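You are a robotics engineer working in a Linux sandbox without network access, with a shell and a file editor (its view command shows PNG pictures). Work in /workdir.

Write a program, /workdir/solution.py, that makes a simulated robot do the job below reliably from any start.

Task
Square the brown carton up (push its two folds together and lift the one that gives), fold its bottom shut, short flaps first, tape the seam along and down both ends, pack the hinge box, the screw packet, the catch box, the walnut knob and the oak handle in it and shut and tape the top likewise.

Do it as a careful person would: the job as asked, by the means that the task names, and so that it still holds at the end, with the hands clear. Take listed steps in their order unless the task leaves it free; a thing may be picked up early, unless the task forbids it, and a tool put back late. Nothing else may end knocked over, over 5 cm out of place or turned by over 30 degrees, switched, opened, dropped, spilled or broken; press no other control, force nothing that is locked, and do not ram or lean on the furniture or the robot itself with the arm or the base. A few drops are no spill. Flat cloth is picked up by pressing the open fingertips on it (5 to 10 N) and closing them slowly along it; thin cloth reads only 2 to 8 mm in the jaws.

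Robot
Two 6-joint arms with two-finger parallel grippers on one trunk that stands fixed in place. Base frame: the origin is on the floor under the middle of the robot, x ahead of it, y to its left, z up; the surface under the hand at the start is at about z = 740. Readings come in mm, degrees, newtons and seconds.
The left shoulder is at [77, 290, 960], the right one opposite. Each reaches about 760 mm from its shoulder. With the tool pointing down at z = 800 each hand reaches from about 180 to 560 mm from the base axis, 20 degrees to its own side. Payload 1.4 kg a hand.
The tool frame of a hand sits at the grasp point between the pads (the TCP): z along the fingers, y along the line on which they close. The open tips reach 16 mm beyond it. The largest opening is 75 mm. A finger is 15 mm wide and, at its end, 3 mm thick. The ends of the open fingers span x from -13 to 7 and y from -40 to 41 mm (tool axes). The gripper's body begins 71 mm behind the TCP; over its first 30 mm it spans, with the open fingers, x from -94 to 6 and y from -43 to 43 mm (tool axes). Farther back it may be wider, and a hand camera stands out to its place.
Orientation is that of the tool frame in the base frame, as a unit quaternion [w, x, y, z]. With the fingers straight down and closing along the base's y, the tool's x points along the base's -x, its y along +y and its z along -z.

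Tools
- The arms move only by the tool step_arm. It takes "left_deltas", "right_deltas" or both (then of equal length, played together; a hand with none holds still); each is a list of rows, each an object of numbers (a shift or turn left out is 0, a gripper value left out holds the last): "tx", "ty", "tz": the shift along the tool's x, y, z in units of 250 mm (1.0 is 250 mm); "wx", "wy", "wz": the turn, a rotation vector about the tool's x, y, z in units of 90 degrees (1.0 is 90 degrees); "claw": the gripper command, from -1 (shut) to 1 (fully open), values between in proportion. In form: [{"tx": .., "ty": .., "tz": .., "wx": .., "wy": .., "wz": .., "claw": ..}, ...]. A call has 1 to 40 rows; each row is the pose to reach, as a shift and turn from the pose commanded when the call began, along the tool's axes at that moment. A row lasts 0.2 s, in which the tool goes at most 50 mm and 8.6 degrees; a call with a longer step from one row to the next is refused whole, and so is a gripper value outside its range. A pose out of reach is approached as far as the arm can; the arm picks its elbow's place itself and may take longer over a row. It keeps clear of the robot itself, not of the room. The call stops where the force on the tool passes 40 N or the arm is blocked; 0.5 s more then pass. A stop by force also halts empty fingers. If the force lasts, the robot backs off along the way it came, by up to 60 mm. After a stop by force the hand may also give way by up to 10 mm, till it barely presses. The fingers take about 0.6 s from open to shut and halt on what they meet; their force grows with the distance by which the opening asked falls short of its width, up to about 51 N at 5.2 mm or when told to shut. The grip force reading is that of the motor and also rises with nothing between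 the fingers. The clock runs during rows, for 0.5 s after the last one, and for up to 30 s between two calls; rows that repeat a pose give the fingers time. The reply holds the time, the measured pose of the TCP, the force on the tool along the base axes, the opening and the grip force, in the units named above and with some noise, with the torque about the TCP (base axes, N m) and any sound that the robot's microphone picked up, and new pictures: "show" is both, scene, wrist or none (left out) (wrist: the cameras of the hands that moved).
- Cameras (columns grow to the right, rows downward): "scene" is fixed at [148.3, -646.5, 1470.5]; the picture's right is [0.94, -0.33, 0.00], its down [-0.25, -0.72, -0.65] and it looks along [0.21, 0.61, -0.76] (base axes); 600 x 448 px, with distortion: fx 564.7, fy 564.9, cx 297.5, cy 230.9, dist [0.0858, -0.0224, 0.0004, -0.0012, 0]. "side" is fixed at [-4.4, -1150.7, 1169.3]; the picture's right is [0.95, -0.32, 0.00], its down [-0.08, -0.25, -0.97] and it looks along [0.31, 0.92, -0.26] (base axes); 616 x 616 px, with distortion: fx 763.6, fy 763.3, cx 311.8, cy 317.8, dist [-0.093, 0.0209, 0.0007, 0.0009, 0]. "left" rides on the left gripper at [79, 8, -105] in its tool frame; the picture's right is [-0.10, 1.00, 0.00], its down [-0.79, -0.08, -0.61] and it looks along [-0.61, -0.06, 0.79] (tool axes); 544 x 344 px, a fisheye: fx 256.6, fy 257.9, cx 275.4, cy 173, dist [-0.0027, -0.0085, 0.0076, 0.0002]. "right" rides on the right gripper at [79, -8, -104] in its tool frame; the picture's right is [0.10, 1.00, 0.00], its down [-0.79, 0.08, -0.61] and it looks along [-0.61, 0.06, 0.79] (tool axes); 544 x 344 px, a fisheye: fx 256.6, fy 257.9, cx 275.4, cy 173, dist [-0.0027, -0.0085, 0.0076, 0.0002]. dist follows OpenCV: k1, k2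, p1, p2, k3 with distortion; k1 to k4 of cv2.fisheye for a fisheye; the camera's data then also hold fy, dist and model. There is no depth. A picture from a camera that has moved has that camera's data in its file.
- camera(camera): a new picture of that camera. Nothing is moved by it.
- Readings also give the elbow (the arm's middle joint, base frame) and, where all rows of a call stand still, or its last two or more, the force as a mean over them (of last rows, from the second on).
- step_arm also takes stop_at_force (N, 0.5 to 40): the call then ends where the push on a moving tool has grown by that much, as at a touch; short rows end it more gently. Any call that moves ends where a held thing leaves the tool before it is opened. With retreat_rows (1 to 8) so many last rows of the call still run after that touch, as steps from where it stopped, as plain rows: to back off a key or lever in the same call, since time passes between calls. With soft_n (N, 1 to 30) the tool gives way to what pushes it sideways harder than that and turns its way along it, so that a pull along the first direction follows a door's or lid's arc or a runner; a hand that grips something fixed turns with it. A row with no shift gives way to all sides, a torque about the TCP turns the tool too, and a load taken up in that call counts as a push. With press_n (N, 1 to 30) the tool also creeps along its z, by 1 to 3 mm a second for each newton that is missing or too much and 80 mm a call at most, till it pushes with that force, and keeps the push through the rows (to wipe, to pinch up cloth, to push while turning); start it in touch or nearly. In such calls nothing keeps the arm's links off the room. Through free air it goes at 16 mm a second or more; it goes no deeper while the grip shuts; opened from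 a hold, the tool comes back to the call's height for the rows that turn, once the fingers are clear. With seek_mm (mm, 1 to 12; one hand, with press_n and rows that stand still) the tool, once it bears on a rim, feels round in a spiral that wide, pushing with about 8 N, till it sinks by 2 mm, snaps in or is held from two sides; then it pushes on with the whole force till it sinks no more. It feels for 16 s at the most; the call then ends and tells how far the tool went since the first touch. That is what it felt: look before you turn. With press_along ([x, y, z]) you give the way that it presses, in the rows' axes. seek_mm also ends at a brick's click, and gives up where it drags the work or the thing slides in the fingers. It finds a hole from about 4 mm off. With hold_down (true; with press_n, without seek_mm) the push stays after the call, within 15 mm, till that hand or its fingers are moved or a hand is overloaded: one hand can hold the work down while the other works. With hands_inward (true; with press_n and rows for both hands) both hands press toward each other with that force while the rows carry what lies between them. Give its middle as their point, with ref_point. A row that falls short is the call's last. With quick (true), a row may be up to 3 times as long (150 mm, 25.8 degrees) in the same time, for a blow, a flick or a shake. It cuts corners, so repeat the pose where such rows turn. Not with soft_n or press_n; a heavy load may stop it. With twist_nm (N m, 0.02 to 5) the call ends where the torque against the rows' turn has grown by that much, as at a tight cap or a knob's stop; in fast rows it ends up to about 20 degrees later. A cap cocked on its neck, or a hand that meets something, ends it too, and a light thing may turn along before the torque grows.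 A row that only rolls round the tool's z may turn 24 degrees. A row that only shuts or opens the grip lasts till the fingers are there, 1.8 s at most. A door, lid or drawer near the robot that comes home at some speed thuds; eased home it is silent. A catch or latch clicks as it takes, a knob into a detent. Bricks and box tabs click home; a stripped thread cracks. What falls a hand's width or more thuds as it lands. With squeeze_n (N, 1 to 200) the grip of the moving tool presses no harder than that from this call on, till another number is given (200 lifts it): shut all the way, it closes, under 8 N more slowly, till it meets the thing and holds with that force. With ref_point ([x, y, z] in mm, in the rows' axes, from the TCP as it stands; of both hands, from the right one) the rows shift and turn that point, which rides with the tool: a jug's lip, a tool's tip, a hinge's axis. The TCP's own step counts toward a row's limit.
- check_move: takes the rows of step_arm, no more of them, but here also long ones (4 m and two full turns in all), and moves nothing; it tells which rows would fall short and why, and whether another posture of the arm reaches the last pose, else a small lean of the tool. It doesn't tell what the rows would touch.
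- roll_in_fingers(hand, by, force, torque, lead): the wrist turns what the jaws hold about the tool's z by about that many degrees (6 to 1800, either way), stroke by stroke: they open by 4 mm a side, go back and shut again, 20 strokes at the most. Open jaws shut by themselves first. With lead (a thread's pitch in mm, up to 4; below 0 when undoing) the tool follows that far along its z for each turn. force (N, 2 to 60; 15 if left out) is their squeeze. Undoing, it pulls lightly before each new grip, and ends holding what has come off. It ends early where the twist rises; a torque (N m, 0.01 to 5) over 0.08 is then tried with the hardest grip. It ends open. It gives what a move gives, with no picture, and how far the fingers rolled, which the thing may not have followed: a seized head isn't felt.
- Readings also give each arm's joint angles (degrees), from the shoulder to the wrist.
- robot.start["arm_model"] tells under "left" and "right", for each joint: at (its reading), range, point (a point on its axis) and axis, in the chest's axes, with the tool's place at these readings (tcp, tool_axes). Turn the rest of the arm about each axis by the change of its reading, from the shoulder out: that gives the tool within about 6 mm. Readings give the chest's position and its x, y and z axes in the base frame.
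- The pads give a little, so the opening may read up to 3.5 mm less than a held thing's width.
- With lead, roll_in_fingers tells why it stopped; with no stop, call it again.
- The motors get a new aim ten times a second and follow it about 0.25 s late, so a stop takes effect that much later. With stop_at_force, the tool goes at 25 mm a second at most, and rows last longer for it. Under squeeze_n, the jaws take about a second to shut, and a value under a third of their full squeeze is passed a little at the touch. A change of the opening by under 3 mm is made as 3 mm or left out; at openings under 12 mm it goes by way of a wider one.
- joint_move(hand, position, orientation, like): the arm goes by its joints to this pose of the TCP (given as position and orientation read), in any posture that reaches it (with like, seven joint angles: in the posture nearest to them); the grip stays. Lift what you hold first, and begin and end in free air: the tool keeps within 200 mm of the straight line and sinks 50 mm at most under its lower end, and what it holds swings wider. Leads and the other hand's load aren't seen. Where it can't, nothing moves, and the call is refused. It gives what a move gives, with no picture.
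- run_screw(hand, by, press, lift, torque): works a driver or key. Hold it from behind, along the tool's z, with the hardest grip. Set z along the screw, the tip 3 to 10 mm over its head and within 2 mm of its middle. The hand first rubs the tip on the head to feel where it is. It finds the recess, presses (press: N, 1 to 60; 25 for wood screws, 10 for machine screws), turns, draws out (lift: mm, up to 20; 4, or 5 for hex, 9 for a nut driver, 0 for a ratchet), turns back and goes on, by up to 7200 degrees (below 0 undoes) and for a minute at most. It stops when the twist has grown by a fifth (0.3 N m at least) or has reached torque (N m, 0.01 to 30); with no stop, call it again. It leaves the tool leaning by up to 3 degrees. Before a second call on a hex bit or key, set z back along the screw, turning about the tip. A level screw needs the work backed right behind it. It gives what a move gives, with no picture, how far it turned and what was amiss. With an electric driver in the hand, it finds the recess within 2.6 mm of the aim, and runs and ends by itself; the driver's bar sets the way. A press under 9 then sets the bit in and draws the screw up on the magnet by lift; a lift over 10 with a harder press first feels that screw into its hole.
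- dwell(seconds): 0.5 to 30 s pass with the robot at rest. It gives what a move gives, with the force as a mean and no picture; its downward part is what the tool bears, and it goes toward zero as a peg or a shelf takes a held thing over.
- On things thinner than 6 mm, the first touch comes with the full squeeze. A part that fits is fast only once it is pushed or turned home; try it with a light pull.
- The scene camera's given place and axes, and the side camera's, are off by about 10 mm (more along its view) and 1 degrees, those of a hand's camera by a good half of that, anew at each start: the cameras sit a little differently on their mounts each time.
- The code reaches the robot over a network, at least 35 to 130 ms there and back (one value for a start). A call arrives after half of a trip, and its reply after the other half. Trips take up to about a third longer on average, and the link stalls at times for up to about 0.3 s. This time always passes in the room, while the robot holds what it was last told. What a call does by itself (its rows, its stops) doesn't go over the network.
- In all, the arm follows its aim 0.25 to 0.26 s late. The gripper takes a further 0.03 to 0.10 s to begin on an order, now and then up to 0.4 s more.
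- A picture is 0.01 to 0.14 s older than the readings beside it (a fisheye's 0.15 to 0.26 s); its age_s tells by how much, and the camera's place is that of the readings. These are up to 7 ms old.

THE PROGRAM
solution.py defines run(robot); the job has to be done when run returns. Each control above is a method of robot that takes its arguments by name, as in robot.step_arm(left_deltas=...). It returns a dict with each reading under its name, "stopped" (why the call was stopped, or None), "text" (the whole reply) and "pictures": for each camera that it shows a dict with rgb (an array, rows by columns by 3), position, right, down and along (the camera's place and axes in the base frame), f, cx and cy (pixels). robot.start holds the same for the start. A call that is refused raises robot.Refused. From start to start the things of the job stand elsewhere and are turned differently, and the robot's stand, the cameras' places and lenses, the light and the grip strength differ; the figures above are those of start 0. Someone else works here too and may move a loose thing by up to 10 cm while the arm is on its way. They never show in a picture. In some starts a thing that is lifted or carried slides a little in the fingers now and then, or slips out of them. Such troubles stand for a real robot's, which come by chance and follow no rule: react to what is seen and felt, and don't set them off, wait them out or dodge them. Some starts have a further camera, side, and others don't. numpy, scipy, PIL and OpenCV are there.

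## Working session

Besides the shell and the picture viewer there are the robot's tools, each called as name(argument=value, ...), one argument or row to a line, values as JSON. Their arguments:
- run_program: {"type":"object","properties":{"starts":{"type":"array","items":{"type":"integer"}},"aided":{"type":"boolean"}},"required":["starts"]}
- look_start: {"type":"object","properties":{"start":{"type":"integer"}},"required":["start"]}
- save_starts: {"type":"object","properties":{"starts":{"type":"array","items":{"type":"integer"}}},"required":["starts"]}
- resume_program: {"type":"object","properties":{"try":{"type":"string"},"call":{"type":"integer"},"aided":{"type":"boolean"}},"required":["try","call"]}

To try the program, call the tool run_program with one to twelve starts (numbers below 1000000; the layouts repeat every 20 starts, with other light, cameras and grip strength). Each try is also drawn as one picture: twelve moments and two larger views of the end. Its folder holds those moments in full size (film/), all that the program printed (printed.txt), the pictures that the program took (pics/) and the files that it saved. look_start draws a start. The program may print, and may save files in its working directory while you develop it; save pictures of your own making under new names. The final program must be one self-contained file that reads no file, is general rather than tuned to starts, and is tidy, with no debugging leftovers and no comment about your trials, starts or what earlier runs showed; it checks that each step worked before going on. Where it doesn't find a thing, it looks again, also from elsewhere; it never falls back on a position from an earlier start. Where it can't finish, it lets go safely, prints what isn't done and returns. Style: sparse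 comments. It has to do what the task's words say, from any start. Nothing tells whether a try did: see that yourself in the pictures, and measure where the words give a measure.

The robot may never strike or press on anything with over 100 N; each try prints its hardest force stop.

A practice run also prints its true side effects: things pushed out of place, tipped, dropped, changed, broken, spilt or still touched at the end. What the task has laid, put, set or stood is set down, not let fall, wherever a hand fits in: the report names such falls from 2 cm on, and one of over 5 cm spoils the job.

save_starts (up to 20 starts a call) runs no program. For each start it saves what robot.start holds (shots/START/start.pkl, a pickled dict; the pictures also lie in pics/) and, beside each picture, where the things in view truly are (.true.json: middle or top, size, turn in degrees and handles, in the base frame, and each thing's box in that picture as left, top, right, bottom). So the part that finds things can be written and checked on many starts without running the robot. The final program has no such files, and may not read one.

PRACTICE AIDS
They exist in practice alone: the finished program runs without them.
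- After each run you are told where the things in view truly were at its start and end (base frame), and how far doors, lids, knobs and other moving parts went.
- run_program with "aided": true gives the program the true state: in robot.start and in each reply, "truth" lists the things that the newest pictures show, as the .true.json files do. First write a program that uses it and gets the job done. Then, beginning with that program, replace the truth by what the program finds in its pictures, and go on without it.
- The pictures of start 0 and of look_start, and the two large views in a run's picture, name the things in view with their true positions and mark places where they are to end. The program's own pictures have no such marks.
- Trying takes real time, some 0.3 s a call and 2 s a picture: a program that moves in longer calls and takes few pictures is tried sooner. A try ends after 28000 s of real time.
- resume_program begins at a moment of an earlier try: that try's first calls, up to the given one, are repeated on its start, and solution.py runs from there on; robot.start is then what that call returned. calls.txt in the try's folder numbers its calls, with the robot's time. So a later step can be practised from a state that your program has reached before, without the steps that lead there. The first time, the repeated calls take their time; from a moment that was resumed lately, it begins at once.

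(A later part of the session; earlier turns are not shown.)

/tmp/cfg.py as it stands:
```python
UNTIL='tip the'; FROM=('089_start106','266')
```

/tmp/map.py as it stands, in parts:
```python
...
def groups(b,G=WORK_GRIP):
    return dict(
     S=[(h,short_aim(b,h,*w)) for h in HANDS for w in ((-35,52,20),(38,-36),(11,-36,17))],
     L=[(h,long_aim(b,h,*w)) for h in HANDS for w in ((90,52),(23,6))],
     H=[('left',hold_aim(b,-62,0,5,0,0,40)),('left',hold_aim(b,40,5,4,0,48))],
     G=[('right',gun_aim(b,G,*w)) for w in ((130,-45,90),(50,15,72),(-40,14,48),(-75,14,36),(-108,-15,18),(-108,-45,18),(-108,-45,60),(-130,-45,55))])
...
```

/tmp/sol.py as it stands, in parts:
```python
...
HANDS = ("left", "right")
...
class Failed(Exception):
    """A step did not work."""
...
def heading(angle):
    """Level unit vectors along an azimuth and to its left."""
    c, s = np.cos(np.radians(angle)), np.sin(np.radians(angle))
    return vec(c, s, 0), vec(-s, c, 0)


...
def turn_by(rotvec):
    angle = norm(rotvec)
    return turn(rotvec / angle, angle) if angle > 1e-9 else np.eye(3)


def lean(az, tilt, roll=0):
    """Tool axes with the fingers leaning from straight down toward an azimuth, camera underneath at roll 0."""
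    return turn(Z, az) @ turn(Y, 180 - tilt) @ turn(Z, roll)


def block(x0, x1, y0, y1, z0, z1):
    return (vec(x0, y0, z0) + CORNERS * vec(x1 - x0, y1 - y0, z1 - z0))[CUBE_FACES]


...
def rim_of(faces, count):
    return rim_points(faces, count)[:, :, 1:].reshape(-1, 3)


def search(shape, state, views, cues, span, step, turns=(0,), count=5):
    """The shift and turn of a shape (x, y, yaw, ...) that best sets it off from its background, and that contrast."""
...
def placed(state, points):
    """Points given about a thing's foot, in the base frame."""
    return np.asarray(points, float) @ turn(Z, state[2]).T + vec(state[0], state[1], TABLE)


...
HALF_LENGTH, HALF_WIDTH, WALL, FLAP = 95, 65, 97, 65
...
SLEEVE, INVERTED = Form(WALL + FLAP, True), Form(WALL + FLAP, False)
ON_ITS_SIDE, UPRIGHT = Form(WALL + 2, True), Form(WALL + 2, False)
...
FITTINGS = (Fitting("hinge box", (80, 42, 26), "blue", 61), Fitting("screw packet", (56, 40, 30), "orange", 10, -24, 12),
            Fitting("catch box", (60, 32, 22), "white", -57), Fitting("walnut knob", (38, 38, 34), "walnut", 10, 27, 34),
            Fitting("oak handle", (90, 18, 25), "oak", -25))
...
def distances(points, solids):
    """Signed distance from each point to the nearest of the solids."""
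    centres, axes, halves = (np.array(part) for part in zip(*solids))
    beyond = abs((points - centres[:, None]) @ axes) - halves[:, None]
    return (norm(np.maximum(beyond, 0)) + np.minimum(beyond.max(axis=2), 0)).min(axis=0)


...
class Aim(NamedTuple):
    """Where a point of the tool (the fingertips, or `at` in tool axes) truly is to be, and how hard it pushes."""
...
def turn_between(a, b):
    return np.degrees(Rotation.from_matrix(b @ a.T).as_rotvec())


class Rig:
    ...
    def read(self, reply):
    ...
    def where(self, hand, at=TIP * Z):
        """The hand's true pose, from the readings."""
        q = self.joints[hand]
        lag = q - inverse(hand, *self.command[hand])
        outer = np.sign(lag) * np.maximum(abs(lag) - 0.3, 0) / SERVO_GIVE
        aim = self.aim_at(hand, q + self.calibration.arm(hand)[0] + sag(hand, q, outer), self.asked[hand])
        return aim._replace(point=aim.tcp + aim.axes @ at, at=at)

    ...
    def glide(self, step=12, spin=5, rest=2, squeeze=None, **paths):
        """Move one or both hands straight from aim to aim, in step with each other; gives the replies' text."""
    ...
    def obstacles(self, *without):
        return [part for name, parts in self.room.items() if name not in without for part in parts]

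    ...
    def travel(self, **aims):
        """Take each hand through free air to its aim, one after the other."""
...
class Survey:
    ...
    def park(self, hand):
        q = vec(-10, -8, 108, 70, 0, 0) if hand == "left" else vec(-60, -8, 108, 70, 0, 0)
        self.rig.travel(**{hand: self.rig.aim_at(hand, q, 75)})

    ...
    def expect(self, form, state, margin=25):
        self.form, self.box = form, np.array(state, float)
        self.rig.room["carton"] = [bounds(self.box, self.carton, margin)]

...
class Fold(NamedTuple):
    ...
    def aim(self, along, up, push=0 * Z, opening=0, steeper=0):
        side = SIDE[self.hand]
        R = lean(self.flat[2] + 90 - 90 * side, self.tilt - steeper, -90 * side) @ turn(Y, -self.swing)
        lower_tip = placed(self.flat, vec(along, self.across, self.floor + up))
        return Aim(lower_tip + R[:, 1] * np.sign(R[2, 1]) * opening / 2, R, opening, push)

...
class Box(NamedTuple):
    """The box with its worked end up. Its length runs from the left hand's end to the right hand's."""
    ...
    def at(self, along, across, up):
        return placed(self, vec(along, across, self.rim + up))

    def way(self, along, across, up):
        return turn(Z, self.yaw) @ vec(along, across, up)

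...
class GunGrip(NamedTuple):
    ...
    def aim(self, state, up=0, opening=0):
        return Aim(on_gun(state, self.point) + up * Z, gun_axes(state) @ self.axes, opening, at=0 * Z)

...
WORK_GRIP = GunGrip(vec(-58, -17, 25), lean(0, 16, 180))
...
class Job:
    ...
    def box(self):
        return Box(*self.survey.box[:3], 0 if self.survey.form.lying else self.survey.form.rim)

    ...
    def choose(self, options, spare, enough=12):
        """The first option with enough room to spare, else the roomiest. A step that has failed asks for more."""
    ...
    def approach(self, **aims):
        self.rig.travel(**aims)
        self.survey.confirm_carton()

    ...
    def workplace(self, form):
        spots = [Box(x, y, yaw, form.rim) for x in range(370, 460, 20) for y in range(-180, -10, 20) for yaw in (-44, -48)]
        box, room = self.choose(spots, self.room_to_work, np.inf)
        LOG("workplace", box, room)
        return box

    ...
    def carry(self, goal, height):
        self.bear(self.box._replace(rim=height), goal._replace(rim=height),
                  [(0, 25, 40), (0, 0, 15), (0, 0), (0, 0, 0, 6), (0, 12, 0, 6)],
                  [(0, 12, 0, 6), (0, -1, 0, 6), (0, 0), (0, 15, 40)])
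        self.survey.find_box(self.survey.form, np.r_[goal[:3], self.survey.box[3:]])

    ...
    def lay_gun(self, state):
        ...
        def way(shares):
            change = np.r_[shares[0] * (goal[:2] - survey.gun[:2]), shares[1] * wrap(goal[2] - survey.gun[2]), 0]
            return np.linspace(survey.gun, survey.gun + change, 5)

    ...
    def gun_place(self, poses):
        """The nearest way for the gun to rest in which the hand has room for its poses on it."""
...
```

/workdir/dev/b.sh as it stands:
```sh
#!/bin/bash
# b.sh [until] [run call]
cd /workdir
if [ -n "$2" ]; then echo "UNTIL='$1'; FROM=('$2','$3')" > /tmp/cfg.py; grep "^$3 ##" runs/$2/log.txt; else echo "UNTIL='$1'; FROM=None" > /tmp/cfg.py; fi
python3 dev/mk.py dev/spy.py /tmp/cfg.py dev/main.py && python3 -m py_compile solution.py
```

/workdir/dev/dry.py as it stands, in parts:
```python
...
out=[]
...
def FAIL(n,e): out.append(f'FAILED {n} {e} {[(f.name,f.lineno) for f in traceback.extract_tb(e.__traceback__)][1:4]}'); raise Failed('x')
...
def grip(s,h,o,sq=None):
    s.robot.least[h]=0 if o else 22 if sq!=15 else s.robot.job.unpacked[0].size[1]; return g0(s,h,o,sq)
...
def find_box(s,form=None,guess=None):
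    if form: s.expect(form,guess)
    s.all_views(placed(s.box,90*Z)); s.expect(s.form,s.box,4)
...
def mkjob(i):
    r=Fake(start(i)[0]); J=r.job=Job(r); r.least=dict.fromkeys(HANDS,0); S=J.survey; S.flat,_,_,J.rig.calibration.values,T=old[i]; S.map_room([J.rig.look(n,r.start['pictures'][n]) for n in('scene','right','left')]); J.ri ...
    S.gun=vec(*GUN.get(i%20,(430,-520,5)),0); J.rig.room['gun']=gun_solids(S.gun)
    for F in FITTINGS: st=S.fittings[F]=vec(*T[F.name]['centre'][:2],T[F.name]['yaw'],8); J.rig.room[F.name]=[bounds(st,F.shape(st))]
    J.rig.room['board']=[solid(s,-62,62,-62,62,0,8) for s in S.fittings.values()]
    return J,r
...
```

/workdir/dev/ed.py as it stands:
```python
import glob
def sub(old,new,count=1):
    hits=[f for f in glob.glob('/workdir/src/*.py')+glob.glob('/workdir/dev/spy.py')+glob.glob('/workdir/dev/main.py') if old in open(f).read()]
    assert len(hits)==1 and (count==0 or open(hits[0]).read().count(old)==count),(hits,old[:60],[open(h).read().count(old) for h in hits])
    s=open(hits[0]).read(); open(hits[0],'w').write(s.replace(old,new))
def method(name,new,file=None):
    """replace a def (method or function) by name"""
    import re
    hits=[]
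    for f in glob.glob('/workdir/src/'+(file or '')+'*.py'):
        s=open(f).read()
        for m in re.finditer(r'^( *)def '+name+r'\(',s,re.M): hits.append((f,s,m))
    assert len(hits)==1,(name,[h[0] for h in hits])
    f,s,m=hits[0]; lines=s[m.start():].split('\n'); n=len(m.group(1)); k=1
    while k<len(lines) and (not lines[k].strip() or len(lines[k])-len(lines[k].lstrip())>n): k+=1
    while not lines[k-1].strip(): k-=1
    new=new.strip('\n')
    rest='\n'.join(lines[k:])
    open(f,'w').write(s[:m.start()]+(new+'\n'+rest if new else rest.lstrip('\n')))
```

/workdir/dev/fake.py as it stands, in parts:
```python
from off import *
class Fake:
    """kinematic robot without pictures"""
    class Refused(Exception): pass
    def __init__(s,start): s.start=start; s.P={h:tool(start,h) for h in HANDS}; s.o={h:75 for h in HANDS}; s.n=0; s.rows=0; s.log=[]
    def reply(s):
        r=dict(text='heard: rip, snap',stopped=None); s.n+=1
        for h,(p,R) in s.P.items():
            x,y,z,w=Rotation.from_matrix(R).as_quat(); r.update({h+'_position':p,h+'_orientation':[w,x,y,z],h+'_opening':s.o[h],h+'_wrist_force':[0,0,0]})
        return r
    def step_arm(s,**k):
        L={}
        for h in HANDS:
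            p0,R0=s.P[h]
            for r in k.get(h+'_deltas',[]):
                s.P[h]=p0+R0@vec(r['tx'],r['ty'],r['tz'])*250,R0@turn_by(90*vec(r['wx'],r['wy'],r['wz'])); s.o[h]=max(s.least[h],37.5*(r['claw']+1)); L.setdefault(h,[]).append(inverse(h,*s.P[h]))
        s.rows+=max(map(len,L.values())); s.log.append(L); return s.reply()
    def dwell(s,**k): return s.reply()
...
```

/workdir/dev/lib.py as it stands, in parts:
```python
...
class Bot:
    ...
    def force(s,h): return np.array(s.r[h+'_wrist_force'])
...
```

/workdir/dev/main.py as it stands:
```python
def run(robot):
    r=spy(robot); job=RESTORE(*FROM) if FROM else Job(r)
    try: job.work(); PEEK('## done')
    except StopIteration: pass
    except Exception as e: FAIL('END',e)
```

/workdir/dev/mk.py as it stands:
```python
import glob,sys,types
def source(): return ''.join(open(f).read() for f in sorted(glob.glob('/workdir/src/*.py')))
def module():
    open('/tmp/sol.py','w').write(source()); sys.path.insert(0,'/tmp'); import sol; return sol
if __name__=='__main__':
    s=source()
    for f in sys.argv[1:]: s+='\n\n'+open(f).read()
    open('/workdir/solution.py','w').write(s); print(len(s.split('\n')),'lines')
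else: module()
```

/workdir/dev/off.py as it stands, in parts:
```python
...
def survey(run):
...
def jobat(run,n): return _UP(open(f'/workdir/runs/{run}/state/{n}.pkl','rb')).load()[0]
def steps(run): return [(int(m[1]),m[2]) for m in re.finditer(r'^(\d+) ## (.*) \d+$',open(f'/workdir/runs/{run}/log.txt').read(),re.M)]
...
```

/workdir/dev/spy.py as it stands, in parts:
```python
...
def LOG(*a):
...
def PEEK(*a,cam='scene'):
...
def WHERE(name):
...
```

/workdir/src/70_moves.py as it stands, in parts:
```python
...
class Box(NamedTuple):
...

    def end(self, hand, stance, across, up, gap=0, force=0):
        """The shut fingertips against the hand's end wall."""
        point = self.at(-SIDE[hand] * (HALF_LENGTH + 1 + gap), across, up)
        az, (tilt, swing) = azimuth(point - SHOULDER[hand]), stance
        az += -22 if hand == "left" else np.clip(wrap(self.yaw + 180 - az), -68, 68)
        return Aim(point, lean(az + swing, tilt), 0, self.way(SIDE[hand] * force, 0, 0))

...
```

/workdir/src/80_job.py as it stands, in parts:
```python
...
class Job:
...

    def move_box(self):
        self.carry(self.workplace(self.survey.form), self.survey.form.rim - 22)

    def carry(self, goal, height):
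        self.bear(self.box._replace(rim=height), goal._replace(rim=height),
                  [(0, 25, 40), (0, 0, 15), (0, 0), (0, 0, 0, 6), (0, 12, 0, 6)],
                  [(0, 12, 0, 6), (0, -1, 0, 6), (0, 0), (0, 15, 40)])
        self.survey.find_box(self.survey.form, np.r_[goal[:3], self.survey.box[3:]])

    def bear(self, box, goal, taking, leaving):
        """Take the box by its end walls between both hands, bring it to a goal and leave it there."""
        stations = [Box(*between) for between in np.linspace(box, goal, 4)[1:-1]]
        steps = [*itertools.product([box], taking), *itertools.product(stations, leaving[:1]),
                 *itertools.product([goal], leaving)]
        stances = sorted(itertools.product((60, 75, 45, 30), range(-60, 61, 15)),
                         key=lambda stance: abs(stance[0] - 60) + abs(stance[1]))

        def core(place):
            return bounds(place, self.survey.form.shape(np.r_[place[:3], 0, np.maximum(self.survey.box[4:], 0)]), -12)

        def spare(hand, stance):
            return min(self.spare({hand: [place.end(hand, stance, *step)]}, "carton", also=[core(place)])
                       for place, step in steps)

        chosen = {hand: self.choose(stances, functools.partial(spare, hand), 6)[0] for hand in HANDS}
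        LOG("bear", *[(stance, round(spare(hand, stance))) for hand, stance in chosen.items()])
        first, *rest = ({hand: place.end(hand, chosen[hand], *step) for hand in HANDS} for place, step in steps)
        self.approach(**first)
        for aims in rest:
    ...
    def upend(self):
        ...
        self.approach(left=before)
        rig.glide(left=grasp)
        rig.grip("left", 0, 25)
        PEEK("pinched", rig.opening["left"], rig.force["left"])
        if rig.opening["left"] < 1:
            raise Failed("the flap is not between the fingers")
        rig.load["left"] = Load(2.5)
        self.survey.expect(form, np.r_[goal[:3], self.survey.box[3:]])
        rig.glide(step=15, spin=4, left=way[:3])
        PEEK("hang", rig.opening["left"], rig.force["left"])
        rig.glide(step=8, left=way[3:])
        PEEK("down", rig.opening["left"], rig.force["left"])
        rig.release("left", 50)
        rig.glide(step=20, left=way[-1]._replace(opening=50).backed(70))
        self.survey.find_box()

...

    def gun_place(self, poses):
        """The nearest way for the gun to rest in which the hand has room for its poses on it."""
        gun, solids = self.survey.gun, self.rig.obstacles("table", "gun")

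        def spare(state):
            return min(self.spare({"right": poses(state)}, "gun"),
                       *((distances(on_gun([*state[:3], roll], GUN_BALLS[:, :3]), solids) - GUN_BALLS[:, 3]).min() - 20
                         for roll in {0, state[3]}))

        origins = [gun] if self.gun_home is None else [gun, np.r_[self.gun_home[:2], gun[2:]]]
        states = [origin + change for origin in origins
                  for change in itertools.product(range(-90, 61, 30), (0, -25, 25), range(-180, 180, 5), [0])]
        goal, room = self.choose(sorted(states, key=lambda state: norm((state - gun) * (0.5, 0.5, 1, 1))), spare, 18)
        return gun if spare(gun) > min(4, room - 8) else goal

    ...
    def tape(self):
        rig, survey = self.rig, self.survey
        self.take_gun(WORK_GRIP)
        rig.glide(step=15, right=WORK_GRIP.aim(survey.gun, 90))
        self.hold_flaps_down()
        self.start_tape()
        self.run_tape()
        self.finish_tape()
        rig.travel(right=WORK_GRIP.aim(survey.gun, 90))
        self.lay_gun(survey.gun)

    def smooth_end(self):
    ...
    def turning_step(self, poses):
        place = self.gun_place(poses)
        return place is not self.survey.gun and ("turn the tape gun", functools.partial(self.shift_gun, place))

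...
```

resume_program(
  try="089_start106",
  call=266,
  aided=true,
)

```text
start 106: the program ran to its end; ended at 966 s after 113 calls; force stops 0; side effects: none; picture: runs/094_start106/film.png
truly, at the start (base frame, mm): brown carton middle [455.0, -164.0, 742.0], turned -58.0 degrees; hinge box middle [527.0, 140.0, 761.0], turned -55.0 degrees; brown carton inside top [419.0, -186.0, 808.0], turned -58.0 degrees; screw packet middle [460.0, 74.0, 763.0], turned -44.0 degrees; catch box middle [393.0, 153.0, 759.0], turned -51.0 degrees; walnut knob middle [456.0, 224.0, 765.0], turned -139.0 degrees; oak handle middle [364.0, 256.0, 760.0], turned -133.0 degrees; fittings board middle [433.0, 177.0, 744.0], turned -139.0 degrees; brown carton left bottom flap middle [373.0, -180.0, 748.0], turned to 0.0 degrees (shut 90.0, open 0.0); brown carton front bottom flap middle [386.0, -207.0, 742.0], turned to 0.0 degrees (shut 90.0, open 0.0); brown carton left wall middle [439.0, -138.0, 748.0], turned to 2.0 degrees (shut 90.0, open 0.0); brown carton back bottom flap middle [455.0, -317.0, 750.0], turned to 0.0 degrees (shut 90.0, open 0.0); brown carton left top flap middle [505.0, -97.0, 748.0], turned to 0.0 degrees (shut 90.0, open 0.0); brown carton right bottom flap middle [474.0, -341.0, 744.0], turned to -0.0 degrees (shut 90.0, open 0.0); brown carton back wall middle [524.0, -274.0, 750.0], turned to 178.0 degrees (shut 90.0, open 0.0); brown carton front top flap middle [524.0, -121.0, 742.0], turned to 0.0 degrees (shut 90.0, open 0.0)
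truly, at the end (base frame, mm): brown carton middle [340.0, -173.0, 854.0], turned -42.0 degrees; hinge box middle [527.0, 140.0, 761.0], turned -55.0 degrees; brown carton inside top [385.0, -123.0, 896.0], turned -42.0 degrees; screw packet middle [460.0, 74.0, 763.0], turned -44.0 degrees; catch box middle [393.0, 153.0, 759.0], turned -51.0 degrees; walnut knob middle [456.0, 224.0, 765.0], turned -139.0 degrees; oak handle middle [364.0, 256.0, 760.0], turned -133.0 degrees; brown carton right bottom flap middle [436.0, -167.0, 892.0], turned to 101.5 degrees (shut 90.0, open 0.0); brown carton front bottom flap middle [363.0, -148.0, 902.0], turned to 90.6 degrees (shut 90.0, open 0.0); brown carton back bottom flap middle [413.0, -103.0, 902.0], turned to 90.7 degrees (shut 90.0, open 0.0); brown carton right wall middle [460.0, -190.0, 854.0], turned to 87.0 degrees (shut 90.0, open 0.0); brown carton left bottom flap middle [339.0, -84.0, 892.0], turned to 100.2 degrees (shut 90.0, open 0.0); brown carton back wall middle [435.0, -78.0, 854.0], turned to 93.0 degrees (shut 90.0, open 0.0); brown carton left wall middle [316.0, -61.0, 854.0], turned to 87.0 degrees (shut 90.0, open 0.0); brown carton right top flap middle [459.0, -190.0, 777.0], turned to 0.7 degrees (shut 90.0, open 0.0); brown carton front top flap middle [341.0, -172.0, 773.0], turned to 1.2 degrees (shut 90.0, open 0.0)
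truly, parts that move: brown carton left bottom flap turns from 90 (shut) to 0 (open) degrees: 0 at the start, 0 to 167 on the way, 100.2 at the end; brown carton front bottom flap turns from 90 (shut) to 0 (open) degrees: 0 at the start, -1.5 to 90.7 on the way, 90.6 at the end; brown carton left wall turns from 90 (shut) to 0 (open) degrees: 2 at the start, 2 to 135 on the way, 87 at the end; brown carton back bottom flap turns from 90 (shut) to 0 (open) degrees: 0 at the start, -18.9 to 90.7 on the way, 90.7 at the end; brown carton left top flap turns from 90 (shut) to 0 (open) degrees: 0 at the start, 0 to 0 on the way, 0 at the end; brown carton right bottom flap turns from 90 (shut) to 0 (open) degrees: -0 at the start, -0 to 168.1 on the way, 101.5 at the end; brown carton back wall turns from 90 (shut) to 0 (open) degrees: 178 at the start, 45 to 178 on the way, 93 at the end; brown carton front top flap turns from 90 (shut) to 0 (open) degrees: 0 at the start, -0.2 to 1.2 on the way, 1.2 at the end
```

```bash
cd /workdir && cut -c1-200 runs/094_start106/log.txt | grep -v -E "^[0-9]+ (wall|seam|press|top|passed|down) " | head -70
```

```text
266 ## turn the tape gun 669
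266 shift [ 585.7 -434.4  -29.4  -90. ] -157.81 (1, 1) [-0.7  0.8 -0. ]
266 swing [  30. -100.   44.   25.    0.] 2.16
272 gun [ 622. -454.  151.  -90.] 0.84 1.65 True [ 784. -535.  312. -180.] 0.58 0.82 False | [625, -443, 789] 150 t90
276 gun [ 618. -452.  150.  -90.] 0.74 1.29 True [ 778. -533.  310. -180.] 0.49 0.73 False | [625, -443, 789] 150 t90
276 ## turn the tape gun 728
276 shift [ 618.4 -477.2  285.2  -90. ] -233.37 (1, 1) [-0.7  0.8 -0. ]
276 swing [-70. -70.  44.  25.   0.] -8.08
282 gun [ 505. -439.   97. -180.] 0.51 0.68 False [ 552. -455.   58.  -90.] 0.84 0.66 False | [545, -468, 789] 71 t90
286 gun [ 535. -453.   70.  -90.] 0.81 1.21 True [ 537. -449.   71.   90.] 0.53 1.18 True | [545, -468, 789] 71 t90
286 ## turn the tape gun 796
286 shift [ 535.2 -428.   -29.7  -90. ] 8.81 (1, 1) [-0.3  1.  -0. ]
288 gun [ 537. -450.   73.  -90.] 0.55 0.75 False | [545, -468, 789] 71 t90
290 gun held 33.80 [ 2.3 -3.   2.1]
296 gun laid 1 [-0.5 -0.2 -3.1]
299 ## right the tape gun 845
301 gun [ 536. -429.  329.  -90.] 0.53 0.83 False | [523, -446, 789] -30 t90
303 gun held 33.80 [-0.7  1.3 -0.4]
308 gun [ 531. -454.  330.    0.] 0.85 1.37 True [ 580. -432.  215.    0.] 0.66 0.75 False | [524, -455, 769] -30 t0
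312 gun [ 527. -457.  330.    0.] 0.89 1.48 True [ 541. -487.   32.    0.] 0.59 1.15 True | [524, -455, 769] -30 t0
312 room to work 9.70
312 ## turn the tape gun 902
312 shift [ 527.1 -431.8  284.9    0. ] 23.68 (1, 1) [ 0.3  0.  -1. ]
314 gun [ 530. -455.  330.    0.] 0.96 1.17 False [ 539. -484.   26.    0.] 0.42 0.94 False | [524, -455, 769] -30 t0
316 gun held 21.80 [0.2 0.1 0.8]
322 gun laid 1 [-1.6  0.8 -3.8]
325 room to work 9.70
325 ## tape the bottom 940
328 gun [ 524. -430.  284.    0.] 0.83 1.28 True [ 534. -403.  100.    0.] 0.30 0.25 False | [523, -433, 769] -76 t0
330 gun held 21.80 [-0.8 -0.3  2.6]
335 still there 0.82 0.61
339   > heard: rip
341   > heard: rip
344   > heard: rip, rip
348   > heard: rip
349   > heard: rip
350   > heard: rip
351   > heard: rip
354   > heard: rip
356   > heard: rip, rip
358   > heard: snap
367 gun laid 1 [-1.2  0.3 -3.6]
370 ## check the bottom tape 1138
375 box [ 385.7 -118.8  -39.8   -5.4   90.    90.    90.    90. ] 0.71 | [ 388.  -125.5] -41.9 | C[340, -173, 854] y-42 t90 bb91 fb91 lb100 rb102 bt1? ft1 lt0? rt1 lw87 rw87 
379 tape [115.9 116.3 116.9 112.8  97.7  95.6  88.5  53.8]
379 ## tip the carton over 1154
```

```bash
cd /workdir && cat > /tmp/e.py <<'EOF'
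from ed import *
sub('''    def end(self, hand, stance''','''    def by_flap(self, flap, facing, tilt, up=35, opening=0):
        """The jaws astride a raised flap."""
        along, across, _ = heading(90 * flap - 90)[0] * (HALF_LENGTH, HALF_WIDTH, 0)
        return Aim(self.at(along, across, up), lean(self.yaw + 90 * flap + facing, tilt), opening)

    def end(self, hand, stance''')
method('move_box','''
    def move_box(self):
        goal, raised = self.workplace(self.survey.form), np.flatnonzero(abs(self.survey.box[4:]) < 15)
        if len(raised) and len(self.unpacked) == len(FITTINGS):
            self.drag(goal, raised)
        else:
            self.carry(goal, goal.rim - 22)

    def drag(self, goal, flaps):
        """Pull the empty box along the table by one of its flaps."""
        rig, stations = self.rig, [Box(*between) for between in np.linspace(self.box, goal, 5)]

        def spare(option):
            hand, *hold = option
            return self.spare({hand: [box.by_flap(*hold, up, 50) for box in stations for up in (35, 95)]}, "carton")

        (hand, *hold), room = self.choose(itertools.product(HANDS, flaps, (0, 180), (15, 35)), spare, 25)
        LOG("drag", hand, *hold, room)
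        self.survey.park(HANDS[hand == "left"])
        self.approach(**{hand: stations[0].by_flap(*hold, 95, 50)})
        rig.glide(**{hand: stations[0].by_flap(*hold, opening=50)})
        if rig.grip(hand, 0, 25) < 1:
            raise Failed("the flap is not between the fingers")
        rig.glide(step=8, **{hand: [box.by_flap(*hold) for box in stations]})
        rig.grip(hand, 50)
        rig.glide(**{hand: goal.by_flap(*hold, 95, 50)})
        self.survey.find_box(self.survey.form, np.r_[goal[:3], self.survey.box[3:]])
''')
sub('''    def gun_place(self, poses):
        """The nearest way for the gun to rest in which the hand has room for its poses on it."""
        gun, solids = self.survey.gun, self.rig.obstacles("table", "gun")
''','''    def gun_place(self, gun, poses):
        """The nearest way for the gun to rest in which the hand has room for its poses on it."""
        solids = self.rig.obstacles("table", "gun")
''')
sub('''        place = self.gun_place(poses)''','''        place = self.gun_place(self.survey.gun, poses)''')
sub('''        rig.travel(right=WORK_GRIP.aim(survey.gun, 90))
        self.lay_gun(survey.gun)
''','''        place = self.gun_place(self.gun_home, taking_poses)
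        rig.travel(right=WORK_GRIP.aim(place, 90))
        self.lay_gun(place)
''')
EOF
dev/py /tmp/e.py; cat > dev/boxcov.py <<'EOF'
from dry import *
import copy
rng=np.random.default_rng(int(sys.argv[1]))
sol.LOG=lambda *a: out.append(' '.join(str(round(x)) if isinstance(x,float) else str(x) for x in a)) if a[0] in('drag','bear') else None
for i in map(int,sys.argv[2:]):
  J0,r=mkjob(i); S=J0.survey; J0.taped.add(INVERTED); S.park('left'); S.park('right'); S.expect(UPRIGHT,np.r_[400,-100,-45,np.zeros(5)]); W=J0.workplace(UPRIGHT); Job.workplace0=Job.workplace; J0.workplace=lambda f,W=W:W
  n=0
  while n<14:
    b=np.r_[rng.uniform(235,500),rng.uniform(-260,0),rng.uniform(-133,43),np.zeros(5)].round()
    pts=rim_of(placed(b, block(-95, 95, -65, 65, 70, 70)), 5)
    if distances(pts,J0.rig.obstacles('table','carton')).min()<-5: continue
    n+=1; out.clear()
    J=copy.deepcopy(J0); J.rig.robot.job=J; J.survey.expect(UPRIGHT,b,4); t=time.time()
    try: J.move_box()
    except Failed as e: out.append(' FAIL '+str(e)[:30]+str([f.name for f in traceback.extract_tb(e.__traceback__)][1:4]))
    print(i,b[:3],*out)
EOF
(PYTHONUNBUFFERED=1 timeout 550 dev/py dev/boxcov.py 0 0  > /tmp/d1.txt 2>&1 & PYTHONUNBUFFERED=1 timeout 550 dev/py dev/boxcov.py 1 19 > /tmp/d2.txt 2>&1; wait; cat /tmp/d1.txt /tmp/d2.txt | cut -c1-200); dev/b.sh "pack the screw" 089_start100 280
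```

```text
0 [ 404. -190. -126.] drag right 1 0 15 43
0 [396. -70. -37.] drag left 0 0 35 85
0 [ 462. -251.   -5.] drag right 0 0 15 31
0 [282. -36. -38.] drag left 0 0 35 49
0 [ 314. -150. -128.] drag left 0 0 35 40
0 [ 398. -160.   43.] drag right 0 0 15 31
0 [ 417. -159. -109.] drag left 0 0 35 36
0 [ 426. -123.  -78.] drag left 0 0 35 81
0 [364. -29.  31.] drag left 2 180 35 30
0 [ 330. -111.  -76.] drag left 0 0 35 66
0 [ 392. -172.  -64.] drag left 0 0 35 53
0 [ 471. -201.  -23.] drag right 0 0 15 31
0 [ 298.  -32. -123.] drag left 0 0 35 51
0 [ 324. -221.  -54.] drag left 2 180 35 44
19 [ 371.  -13. -108.] drag left 0 0 35 62
19 [ 486. -179.  -58.] drag right 0 0 15 29
19 [ 454. -154.  -36.] drag right 0 0 15 38
19 [322. -55. -80.] drag left 0 0 35 59
19 [ 355. -225.  -62.] drag right 0 0 15 36
19 [ 289. -192.   -1.] drag left 2 180 35 39
19 [ 309. -134.   40.] drag right 0 0 15 38
19 [490. -72. -38.] drag left 0 0 35 44
19 [ 308. -218.   38.] drag right 0 0 15 38
19 [ 372. -230.  -23.] drag right 0 0 15 38
19 [ 441. -101.   28.] drag right 0 0 15 38
19 [ 392. -192.   15.] drag right 0 0 15 38
19 [ 370. -127.   -0.] drag left 2 180 35 62
19 [274. -47. -13.] drag left 0 0 35 52
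280 ## make room at the top 1164
2253 lines
```

resume_program(
  try="089_start100",
  call=280,
  aided=true,
)

```text
start 100: the program ran to its end; ended at 758 s after 49 calls; force stops 0; side effects: none; picture: runs/095_start100/film.png
truly, at the start (base frame, mm): brown carton middle [326.0, -127.0, 742.0], turned -79.0 degrees; hinge box middle [421.0, 144.0, 761.0], turned -81.0 degrees; brown carton inside top [284.0, -135.0, 808.0], turned -79.0 degrees; screw packet middle [331.0, 116.0, 763.0], turned -70.0 degrees; catch box middle [307.0, 216.0, 759.0], turned -77.0 degrees; walnut knob middle [395.0, 251.0, 765.0], turned -165.0 degrees; oak handle middle [327.0, 321.0, 760.0], turned -159.0 degrees; fittings board middle [354.0, 220.0, 744.0], turned -165.0 degrees; brown carton left bottom flap middle [244.0, -112.0, 748.0], turned to 0.0 degrees (shut 90.0, open 0.0); brown carton left wall middle [320.0, -97.0, 748.0], turned to 2.0 degrees (shut 90.0, open 0.0); brown carton front bottom flap middle [246.0, -142.0, 742.0], turned to 0.0 degrees (shut 90.0, open 0.0); brown carton left top flap middle [396.0, -83.0, 748.0], turned to 0.0 degrees (shut 90.0, open 0.0); brown carton back bottom flap middle [269.0, -270.0, 750.0], turned to 0.0 degrees (shut 90.0, open 0.0); brown carton front top flap middle [406.0, -112.0, 742.0], turned to 0.0 degrees (shut 90.0, open 0.0); brown carton back wall middle [349.0, -255.0, 750.0], turned to 178.0 degrees (shut 90.0, open 0.0); brown carton right bottom flap middle [279.0, -299.0, 744.0], turned to -0.0 degrees (shut 90.0, open 0.0)
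truly, at the end (base frame, mm): brown carton middle [438.0, -58.0, 790.0], turned -49.0 degrees; hinge box middle [422.0, -160.0, 762.0], turned 41.0 degrees; brown carton inside top [388.0, -102.0, 748.0], turned -49.0 degrees; screw packet middle [331.0, 116.0, 763.0], turned -70.0 degrees; catch box middle [307.0, 216.0, 759.0], turned -77.0 degrees; walnut knob middle [395.0, 251.0, 765.0], turned -165.0 degrees; oak handle middle [327.0, 321.0, 760.0], turned -159.0 degrees; brown carton back top flap middle [341.0, -150.0, 871.0], turned to -0.5 degrees (shut 90.0, open 0.0); brown carton left top flap middle [326.0, -32.0, 867.0], turned to 1.0 degrees (shut 90.0, open 0.0); brown carton right top flap middle [454.0, -177.0, 867.0], turned to -0.0 degrees (shut 90.0, open 0.0); brown carton front top flap middle [438.0, -58.0, 871.0], turned to 0.1 degrees (shut 90.0, open 0.0); brown carton back wall middle [341.0, -150.0, 790.0], turned to 92.4 degrees (shut 90.0, open 0.0); brown carton left wall middle [326.0, -31.0, 790.0], turned to 87.6 degrees (shut 90.0, open 0.0); brown carton right wall middle [454.0, -177.0, 790.0], turned to 87.6 degrees (shut 90.0, open 0.0); brown carton back bottom flap middle [366.0, -128.0, 742.0], turned to 90.6 degrees (shut 90.0, open 0.0); brown carton right bottom flap middle [431.0, -153.0, 747.0], turned to 93.1 degrees (shut 90.0, open 0.0)
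truly, parts that move: brown carton left bottom flap turns from 90 (shut) to 0 (open) degrees: 0 at the start, 0 to 100.5 on the way, 98.1 at the end; brown carton left wall turns from 90 (shut) to 0 (open) degrees: 2 at the start, 2 to 87.6 on the way, 87.6 at the end; brown carton front bottom flap turns from 90 (shut) to 0 (open) degrees: 0 at the start, 0 to 90.8 on the way, 90.6 at the end; brown carton left top flap turns from 90 (shut) to 0 (open) degrees: 0 at the start, 0 to 1.2 on the way, 1 at the end; brown carton back bottom flap turns from 90 (shut) to 0 (open) degrees: 0 at the start, 0 to 90.8 on the way, 90.6 at the end; brown carton front top flap turns from 90 (shut) to 0 (open) degrees: 0 at the start, -10.7 to 0.7 on the way, 0.1 at the end; brown carton back wall turns from 90 (shut) to 0 (open) degrees: 178 at the start, 92.4 to 178 on the way, 92.4 at the end; brown carton right bottom flap turns from 90 (shut) to 0 (open) degrees: -0 at the start, -0 to 100.6 on the way, 93.1 at the end
FAILED 285 make room at the top the carton has been moved
```

```bash
cd /workdir && cut -c1-200 runs/095_start100/log.txt | head -40; grep -n -B3 -A3 "stopped" runs/089_start100/log.txt | cut -c1-220 | head -60
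```

```text
280 room to work -38.00
280 workplace Box(x=390, y=-100, yaw=-48, rim=99) 14.50
280 ## make room at the top 410
280 workplace Box(x=390, y=-100, yaw=-48, rim=99) 14.50
280 drag left 0 0 35 36.39
285 still there 0.33 0.61
285 FAILED make room at the top the carton has been moved [('move_box', 1452), ('drag', 1467), ('approach', 1408), ('confirm_carton', 1103)]
286 failed [[0.3, -1.2, 1.5], [0.0, -0.01, -0.02], [-1.4, 2.1, -0.5], [-0.02, -0.02, -0.04]] | C[345, -170, 790] y-63 t90 bb91 lb98 bt1 ft-1 lt1 rt-0 lw88 rw88 
286 ## find the carton again 422
293 identify (99, False, array([ 281., -204.,  -62.,    1.,   -0.,   -6.,   -4.,    0.]), 0.94) | [ 287. -203.] -62.9 | C[345, -170, 790] y-63 t90 bb91 fb91 lb98 bt1 ft-1 lt1 rt-0 lw88 rw88 
293 room to work -37.40
293 workplace Box(x=390, y=-100, yaw=-48, rim=99) 14.50
293 ## make room at the top 438
293 workplace Box(x=390, y=-100, yaw=-48, rim=99) 14.50
293 drag left 2 180 35 82.09
298 still there 0.80 0.58
308 box [ 383.9 -104.7  -48.1    1.2   -1.1   -0.5   -0.9    0.7] 0.95 | [ 389.5 -104. ] -49.0 | C[438, -58, 790] y-49 t90 bb91? fb91 lb98 rb99? bt1 ft0 lt1 rt-0 lw88 rw88 
308 room to work 9.86
308 ## pack the hinge box 483
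308 grasp hinge box [279.2  20.    0.    0. ] 30.87
309 grasp hinge box [279.2  20.    0.    0. ] 30.87
311 close [415.3 144.3  99.    5.3] 0.99 1.00 | [421, 144, 761] -81 t0
311 grasp hinge box [279.  20.   0.   0.] 30.09
313 held 41.80 [-0.8  0.4 -0.2]
318 still there 0.92 0.84
320 lower 16 [-1.3  0.8 23.5] [ 0.8 -0.9 -0.7]
321 lower 24 [-0.3 -0.8 19.1] [-2.9  2.9  1.7]
322 lower 30 [ 0.2 -4.6 16.6] [ 0.1 -1.4  7.2]
329 box [ 384.6 -105.6  -48.4    2.7    0.8   -1.2   -1.     2.1] 0.98 | [ 390. -104.] -48.8 | C[438, -58, 790] y-49 t90 bb91 fb91? lb98? rb93 bt-0 ft0 lt1 rt-0 lw88 rw88 
329 items hing[66. -8. 16.] t3
329 room to work 11.03
329 ## pack the screw packet 540
53-145 shift [ 330.6 -508.3  377.3    0. ] 5.43 [ 0.1  0.  -1. ] True
54-147 gun [ 333. -483.  352.    0.] 0.94 1.20 False [ 333. -483.   -8.    0.] 0.94 1.20 False 
55-149 gun held 22.00 [ 1.1 -0.2  3.2]
56:150   > stopped in row 4 (right hand): the force on the tool passed its limit at 40 N (the readings are from after the stop); the commanded pose is now the measured one
57:150 FAILED turn the tape gun a move ended early: stopped in row 4 (right hand): the force on the tool passed its limit at 40 N (the readings are from after the stop); the commanded pose is now the measured one [('shif
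58-150 failed [[-0.2, -0.3, 0.2], [0.01, 0.01, -0.01], [0.8, 0.2, 0.1], [0.01, 0.0, -0.01]]
59-150 ## find the carton again 545
60:157   > stopped in row 14 (right hand): the force on the tool passed its limit at 41 N (the readings are from after the stop); the commanded pose is now the measured one
61:157 FAILED find the carton again a move ended early: stopped in row 14 (right hand): the force on the tool passed its limit at 41 N (the readings are from after the stop); the commanded pose is now the measured one [(
62-157 failed [[0.2, 0.5, 0.7], [-0.01, 0.01, -0.04], [0.1, -0.3, 7.3], [-0.39, -0.49, 0.0]]
63-157 ## find the carton again 577
64:165   > stopped in row 2 (right hand): the force on the tool passed its limit at 42 N (the readings are from after the stop); the commanded pose is now the measured one
65:165 FAILED find the carton again a move ended early: stopped in row 2 (right hand): the force on the tool passed its limit at 42 N (the readings are from after the stop); the commanded pose is now the measured one [('
66-165 failed [[1.2, -0.9, 0.2], [0.0, 0.01, -0.01], [0.1, 1.1, 18.6], [0.15, -0.07, 0.0]]
67-165 ## find the carton again 606
68-179 identify (162, False, array([ 360., -143.,  -48.,   -1.,   52.,   90.,   51.,   90.]), 0.89)  
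--
112-259 pinch (45, 35, -20) 17.05
113-264 still there 0.86 0.61
114-266 pinched 14.80 [-1.9 -1.6  5.1]
115:267   > stopped in row 12 (left hand): the held thing left the tool; the commanded pose is now the measured one
116-267 FAILED turn the top up what the left hand held slipped out [('upend', 1640), ('glide', 705), ('play', 714), ('send', 755)]
117-267 failed [[-0.5, -0.1, -0.8], [0.01, 0.05, -0.01], [0.1, 0.5, 0.1], [0.04, 0.02, -0.03]]
118-267 ## find the carton again 1132
```

```bash
cd /workdir && for d in runs/08[89]_* runs/07[359]_*; do echo "$(basename $d) $(grep -h -E "^[0-9]+ (pinch|pinched|hang) |FAILED turn the (top|bottom) up" $d/log.txt | sed -E "s/^[0-9]+ //; s/\[.*//; s/pinch //; s/pinched/p/; s/hang/h/; s/FAILED turn the (top|bottom) up (.{20}).*/FAIL \2/" | tr '\n' ' ' | cut -c1-190)"; done
```

```text
088_start61 (55, 35, -20) 27.18 p 9.80  h 3.00  (55, 35, -20) 30.28 p 10.90  h 2.90  
088_start62 (55, 35, -20) 31.58 p 8.70  h 2.80  (55, 35, -20) 23.79 p 11.50  h 2.90  
088_start63 (45, 50, -20) 21.38 p 13.70  h 2.90  (55, 35, -20) 35.69 p 8.30  h 2.90  
088_start64 (55, 35, -20) 24.09 p 8.80  h 2.90  (55, 35, -20) 23.30 p 10.30  h 2.90  
088_start70 (55, 50, -20) 35.73 p 7.90  h 2.90  (55, 35, -20) 32.99 p 11.20  h 2.90  
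088_start72 (55, 35, -20) 29.75 p 10.10  h 2.80  
088_start73 (55, 35, -20) 29.91 p 9.30  h 2.90  (55, 35, -20) 30.68 p 12.20  h 2.60  
088_start78 (55, 35, -20) 55.62 p 6.00  h 3.00  (55, 35, -20) 22.91 p 12.00  h 3.00  
089_start100 (55, 35, -20) 26.61 p 10.10  h 2.90  (45, 35, -20) 17.05 p 14.80  FAIL what the left hand h 
089_start105 (55, 50, -20) 25.30 p 7.00  h 2.70  (55, 35, -20) 30.02 p 10.90  h 2.70  
089_start106 (55, 35, -20) 29.30 p 6.90  h 2.90  
089_start110 (55, 50, -20) 42.85 p 3.10  h 2.80  (55, 35, -20) 36.12 p 11.30  h 3.00  
089_start112 (55, 35, -20) 36.71 p 7.30  h 2.90  (55, 35, -20) 19.35 p 12.50  h 2.90  
089_start114 (55, 50, -20) 29.14 p 8.70  h 2.80  (55, 35, -20) 24.58 p 12.60  FAIL what the left hand h 
089_start116 (45, 50, 0) 17.02 p 13.30  h 2.90  
089_start119 (55, 50, -20) 25.21 p 4.10  h 2.90  (55, 35, -20) 21.03 p 11.50  FAIL what the left hand h 
073_start11 
073_start12 (55, 35, -20) 33.55 p 3.10  h 2.70  (55, 35, -20) 22.61 p 9.40  h 2.70  
073_start15 (55, 50, -20) 37.09 p 5.00  h 2.90  (55, 35, -20) 20.43 p 11.50  h 2.90  
073_start16 (45, 50, 0) 17.48 p 10.70  h 2.90  (55, 35, -20) 33.72 p 11.20  FAIL what the left hand h 
073_start17 (55, 50, 0) 22.25 p 6.30  h 3.00  (55, 35, -20) 19.68 p 12.00  h 3.00  FAIL a move ended early:  
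073_start18 (55, 50, -20) 61.18 p 3.00  h 2.80  
073_start25 (55, 35, -20) 25.06 p 9.00  h 2.80  
073_start29 (45, 35, -20) 32.18 p 12.20  h 2.80  (55, 35, -20) 21.58 p 11.50  h 2.80  
075_start11 (55, 50, -20) 33.65 p 7.00  h 2.90  (55, 35, -20) 24.58 p 11.00  h 2.90  
075_start15 (55, 50, -20) 33.26 p 7.20  h 2.90  (55, 35, -20) 29.23 p 10.10  h 2.90  
075_start16 (45, 50, 0) 16.59 p 12.60  h 2.90  (55, 35, -20) 33.54 p 11.30  FAIL what the left hand h 
075_start17 (55, 50, -20) 19.69 p 9.90  h 2.70  (55, 35, -20) 29.78 p 10.80  h 3.00  FAIL a move ended early:  
075_start18 (55, 50, -20) 52.77 p 5.60  h 2.80  (55, 35, -20) 24.77 p 11.20  h 2.80  
075_start25 (55, 35, -20) 23.72 p 8.40  h 2.80  FAIL a move ended early:  
075_start26 (55, 50, -20) 39.88 p 3.80  h 3.00  (55, 35, -20) 40.10 p 9.50  h 3.00  
075_start39 (55, 50, -20) 21.67 p 8.40  h 2.80  (55, 35, -20) 29.64 p 11.20  h 2.80  
079_start40 (55, 35, -20) 20.25 p 11.20  h 2.80  (55, 35, -20) 26.06 p 9.90  h 2.80  
079_start45 (55, 35, -20) 33.48 p 10.60  h 2.80  (55, 35, -20) 22.22 p 11.40  h 2.80  
079_start48 (55, 50, -20) 39.40 p 6.40  h 2.90  (55, 35, -20) 31.40 p 11.10  h 2.80  
079_start49 (55, 35, -20) 16.16 p 7.00  h 2.70  (55, 35, -20) 23.07 p 10.50  h 2.70  
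079_start53 (55, 50, -20) 61.16 p 5.60  h 2.80  (55, 35, -20) 26.94 p 10.80  h 2.80  
079_start54 (55, 50, -20) 16.28 p 3.60  h 2.90  (55, 35, -20) 21.11 p 10.80  h 2.90  
079_start57 (55, 50, 0) 21.21 p 6.00  h 3.00  
079_start58 (55, 50, -20) 47.73 p 8.80  h 2.80  (55, 35, -20) 33.10 p 9.40  h 2.80  
```

```bash
cd /workdir && cat > /tmp/t.py <<'EOF'
from off import *
sol.LOG=lambda *a:None
for d in sorted(glob.glob('/workdir/runs/08[89]_*')+glob.glob('/workdir/runs/07[59]_*')):
    run=d.split('/')[-1]; log=open(d+'/log.txt').read()
    st=[n for n,s in steps(run) if s=='turn the top up']
    if not st: continue
    try: J=jobat(run,st[0])
    except Exception as e: print(run,'x',e); continue
    S=J.survey; b=J.box
    seg=log[log.index('## turn the top up'):][:900]
    m=re.search(r'workplace Box\(x=(\d+), y=(-?\d+), yaw=(-?\d+)',seg); g=Box(*map(float,m.groups()),0)
    bt=Box(*np.mean([b,g],axis=0))
    far=np.array([bt.at(a,108,99) for a in(-95,0,95)])
    print(run,S.box.round(),g[:3],'placard',distances(far,J.rig.room['placard']).min().round(),re.search(r'pinched (\S+ \[.*?\])',seg)[1],'SLIP' if 'left the tool' in seg.split('\n## ')[0].split('hang')[0] else '')
EOF
dev/py /tmp/t.py
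```

```text
075_start11 [ 399. -129.  -81.    4.   -2.   -3.   -7.   -4.] (390.0, -140.0, -44.0) placard 65.0 11.00 [ 0.  -0.6  3.5] 
075_start15 [ 408. -130.  -74.    3.   -6.   -4.   -9.    0.] (430.0, -80.0, -44.0) placard 147.0 10.10 [-0.4 -2.8  3.7] 
075_start16 [ 420. -103.  -73.    3.  -10.   -4.   -4.   -2.] (430.0, -80.0, -44.0) placard 74.0 11.30 [-0.5  0.5  3.6] SLIP
075_start17 [ 407. -135.  -74.    4.   -6.   -3.  -11.   -1.] (430.0, -100.0, -44.0) placard 126.0 10.80 [ 0.2 -2.4  4.5] 
075_start18 [ 390. -125.  -72.    4.   -6.   -2.  -12.  -13.] (430.0, -80.0, -44.0) placard 161.0 11.20 [-0.2  2.   3.5] 
075_start26 [ 419. -128.  -80.    3.   -4.   -1.  -11.    1.] (430.0, -80.0, -44.0) placard 180.0 9.50 [-0.3 -0.3  3.5] 
075_start39 [ 410. -122.  -70.    1.   -3.    2.   -8.   -1.] (390.0, -140.0, -44.0) placard 68.0 11.20 [-1.1 -3.3  3.3] 
079_start40 [ 393. -116.  -70.    3.   -4.   -2.  -13.   -1.] (390.0, -120.0, -44.0) placard 60.0 9.90 [-1.   0.2  2.7] 
079_start45 [ 396. -112.  -66.    3.   -9.   -2.   -7.   -2.] (430.0, -100.0, -44.0) placard 124.0 11.40 [-0.9 -2.9  3.2] 
079_start48 [ 410. -117.  -76.    3.   -3.   -1.   -9.    1.] (430.0, -80.0, -44.0) placard 172.0 11.10 [-1.4 -1.   3.1] 
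079_start49 [ 395. -110.  -74.   -3.   -8.   -4.   -8.   -2.] (390.0, -40.0, -44.0) placard 59.0 10.50 [ 0.5 -1.2  2.2] 
079_start53 [ 399. -148.  -78.    3.   -3.   -0.  -10.   -0.] (390.0, -80.0, -48.0) placard 112.0 10.80 [-0.5 -0.1  3.6] 
079_start54 [ 397. -135.  -72.    2.   -4.   -0.   -5.   -4.] (390.0, -60.0, -44.0) placard 99.0 10.80 [-0.8 -2.5  4.2] 
079_start58 [ 414. -120.  -72.    5.   -3.   -6.  -10.   -5.] (390.0, -40.0, -44.0) placard 168.0 9.40 [-1.7  0.7  5.4] 
088_start61 [ 410. -139.  -74.    3.   -3.   -2.   -9.    1.] (430.0, -80.0, -44.0) placard 104.0 10.90 [ 0.7 -4.4  3.4] 
088_start62 [ 402. -136.  -73.    3.  -13.   -4.   -7.   -5.] (430.0, -80.0, -44.0) placard 186.0 11.50 [-1.5 -2.9  4.9] 
088_start63 [ 416. -146.  -77.    2.   -3.   -9.   -9.    1.] (430.0, -60.0, -44.0) placard 76.0 8.30 [-1.   1.1  3.8] 
088_start64 [ 392. -120.  -78.    3.   -2.   -3.   -9.   -0.] (430.0, -80.0, -44.0) placard 75.0 10.30 [-0.1 -0.9  4.8] 
088_start70 [ 415. -139.  -77.   -0.   -4.   -8.   -6.    1.] (430.0, -60.0, -44.0) placard 67.0 11.20 [-0.1 -1.8  4.8] 
088_start73 [ 416. -110.  -69.    4.    1.   -1.   -6.   -9.] (430.0, -80.0, -44.0) placard 80.0 12.20 [-2.7 -0.7  3.8] 
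088_start78 [ 398. -110.  -72.    3.   -5.   -2.   -7.    1.] (430.0, -80.0, -44.0) placard 160.0 12.00 [-0.1  1.9  5.2] 
089_start100 [ 365. -139.  -76.    3.   -6.   -3.   -7.   -2.] (390.0, -120.0, -44.0) placard 75.0 14.80 [-1.9 -1.6  5.1] SLIP
089_start105 [ 413. -118.  -69.    3.   -9.   -6.   -7.   -3.] (430.0, -100.0, -44.0) placard 117.0 10.90 [-1.2 -0.7  3.4] 
089_start110 [ 420. -134.  -73.    3.   -2.   -3.   -9.    1.] (430.0, -60.0, -44.0) placard 64.0 11.30 [-2.  -3.   3.7] 
089_start112 [ 387. -100.  -67.    3.   -7.   -2.   -6.   -1.] (430.0, -60.0, -44.0) placard 95.0 12.50 [-0.3 -1.6  4. ] 
089_start114 [ 404. -137.  -74.   -1.  -12.   -5.   -5.   -2.] (410.0, -60.0, -44.0) placard 89.0 12.60 [-1.3 -1.   3.1] SLIP
089_start119 [ 383. -130.  -68.   -4.   -9.   -4.   -8.    0.] (390.0, -140.0, -48.0) placard 51.0 11.50 [-0.7 -1.8  3.8] SLIP
```

```bash
cd /workdir && grep -A8 "## turn the top up" runs/089_start119/log.txt | cut -c1-160 | head -12; cp -r src /tmp/src_keep; cat > /tmp/e.py <<'EOF'
from ed import *
sub('''        rig.glide(step=15, spin=4, left=way[:3])
''','''        for a,b in zip([grasp._replace(opening=0),*way[:2]],way[:3]):
            for t in (1/3,2/3,1):
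                rig.glide(step=15,spin=4,left=b._replace(point=a.point+t*(b.point-a.point),axes=turn_by(t*turn_between(a.axes,b.axes))@a.axes))
                PEEK("lift",rig.opening["left"],rig.force["left"],rig.where("left",0*Z).point); LOG(WHERE("back top flap"),WHERE("front top flap"))
''')
EOF
dev/py /tmp/e.py; dev/b.sh "pack the" 089_start119 $(grep "## turn the top up" runs/089_start119/log.txt | head -1 | cut -d' ' -f1); rm -r src; cp -r /tmp/src_keep src; rm -r /tmp/src_keep
```

```text
286 ## turn the top up 1318
286 workplace Box(x=390, y=-140, yaw=-48, rim=99) 16.73
286 pinch (55, 35, -20) 21.03
291 still there 0.81 0.70
293 pinched 11.50 [-0.7 -1.8  3.8]
294   > stopped in row 13 (left hand): the held thing left the tool; the commanded pose is now the measured one
294 FAILED turn the top up what the left hand held slipped out [('upend', 1640), ('glide', 705), ('play', 714), ('send', 755)]
294 failed [[0.0, -0.4, 1.0], [0.0, 0.01, 0.0], [-0.8, 0.0, -0.5], [-0.03, -0.02, -0.03]]
294 ## find the carton again 1353
286 ## turn the top up 1318
2256 lines
```

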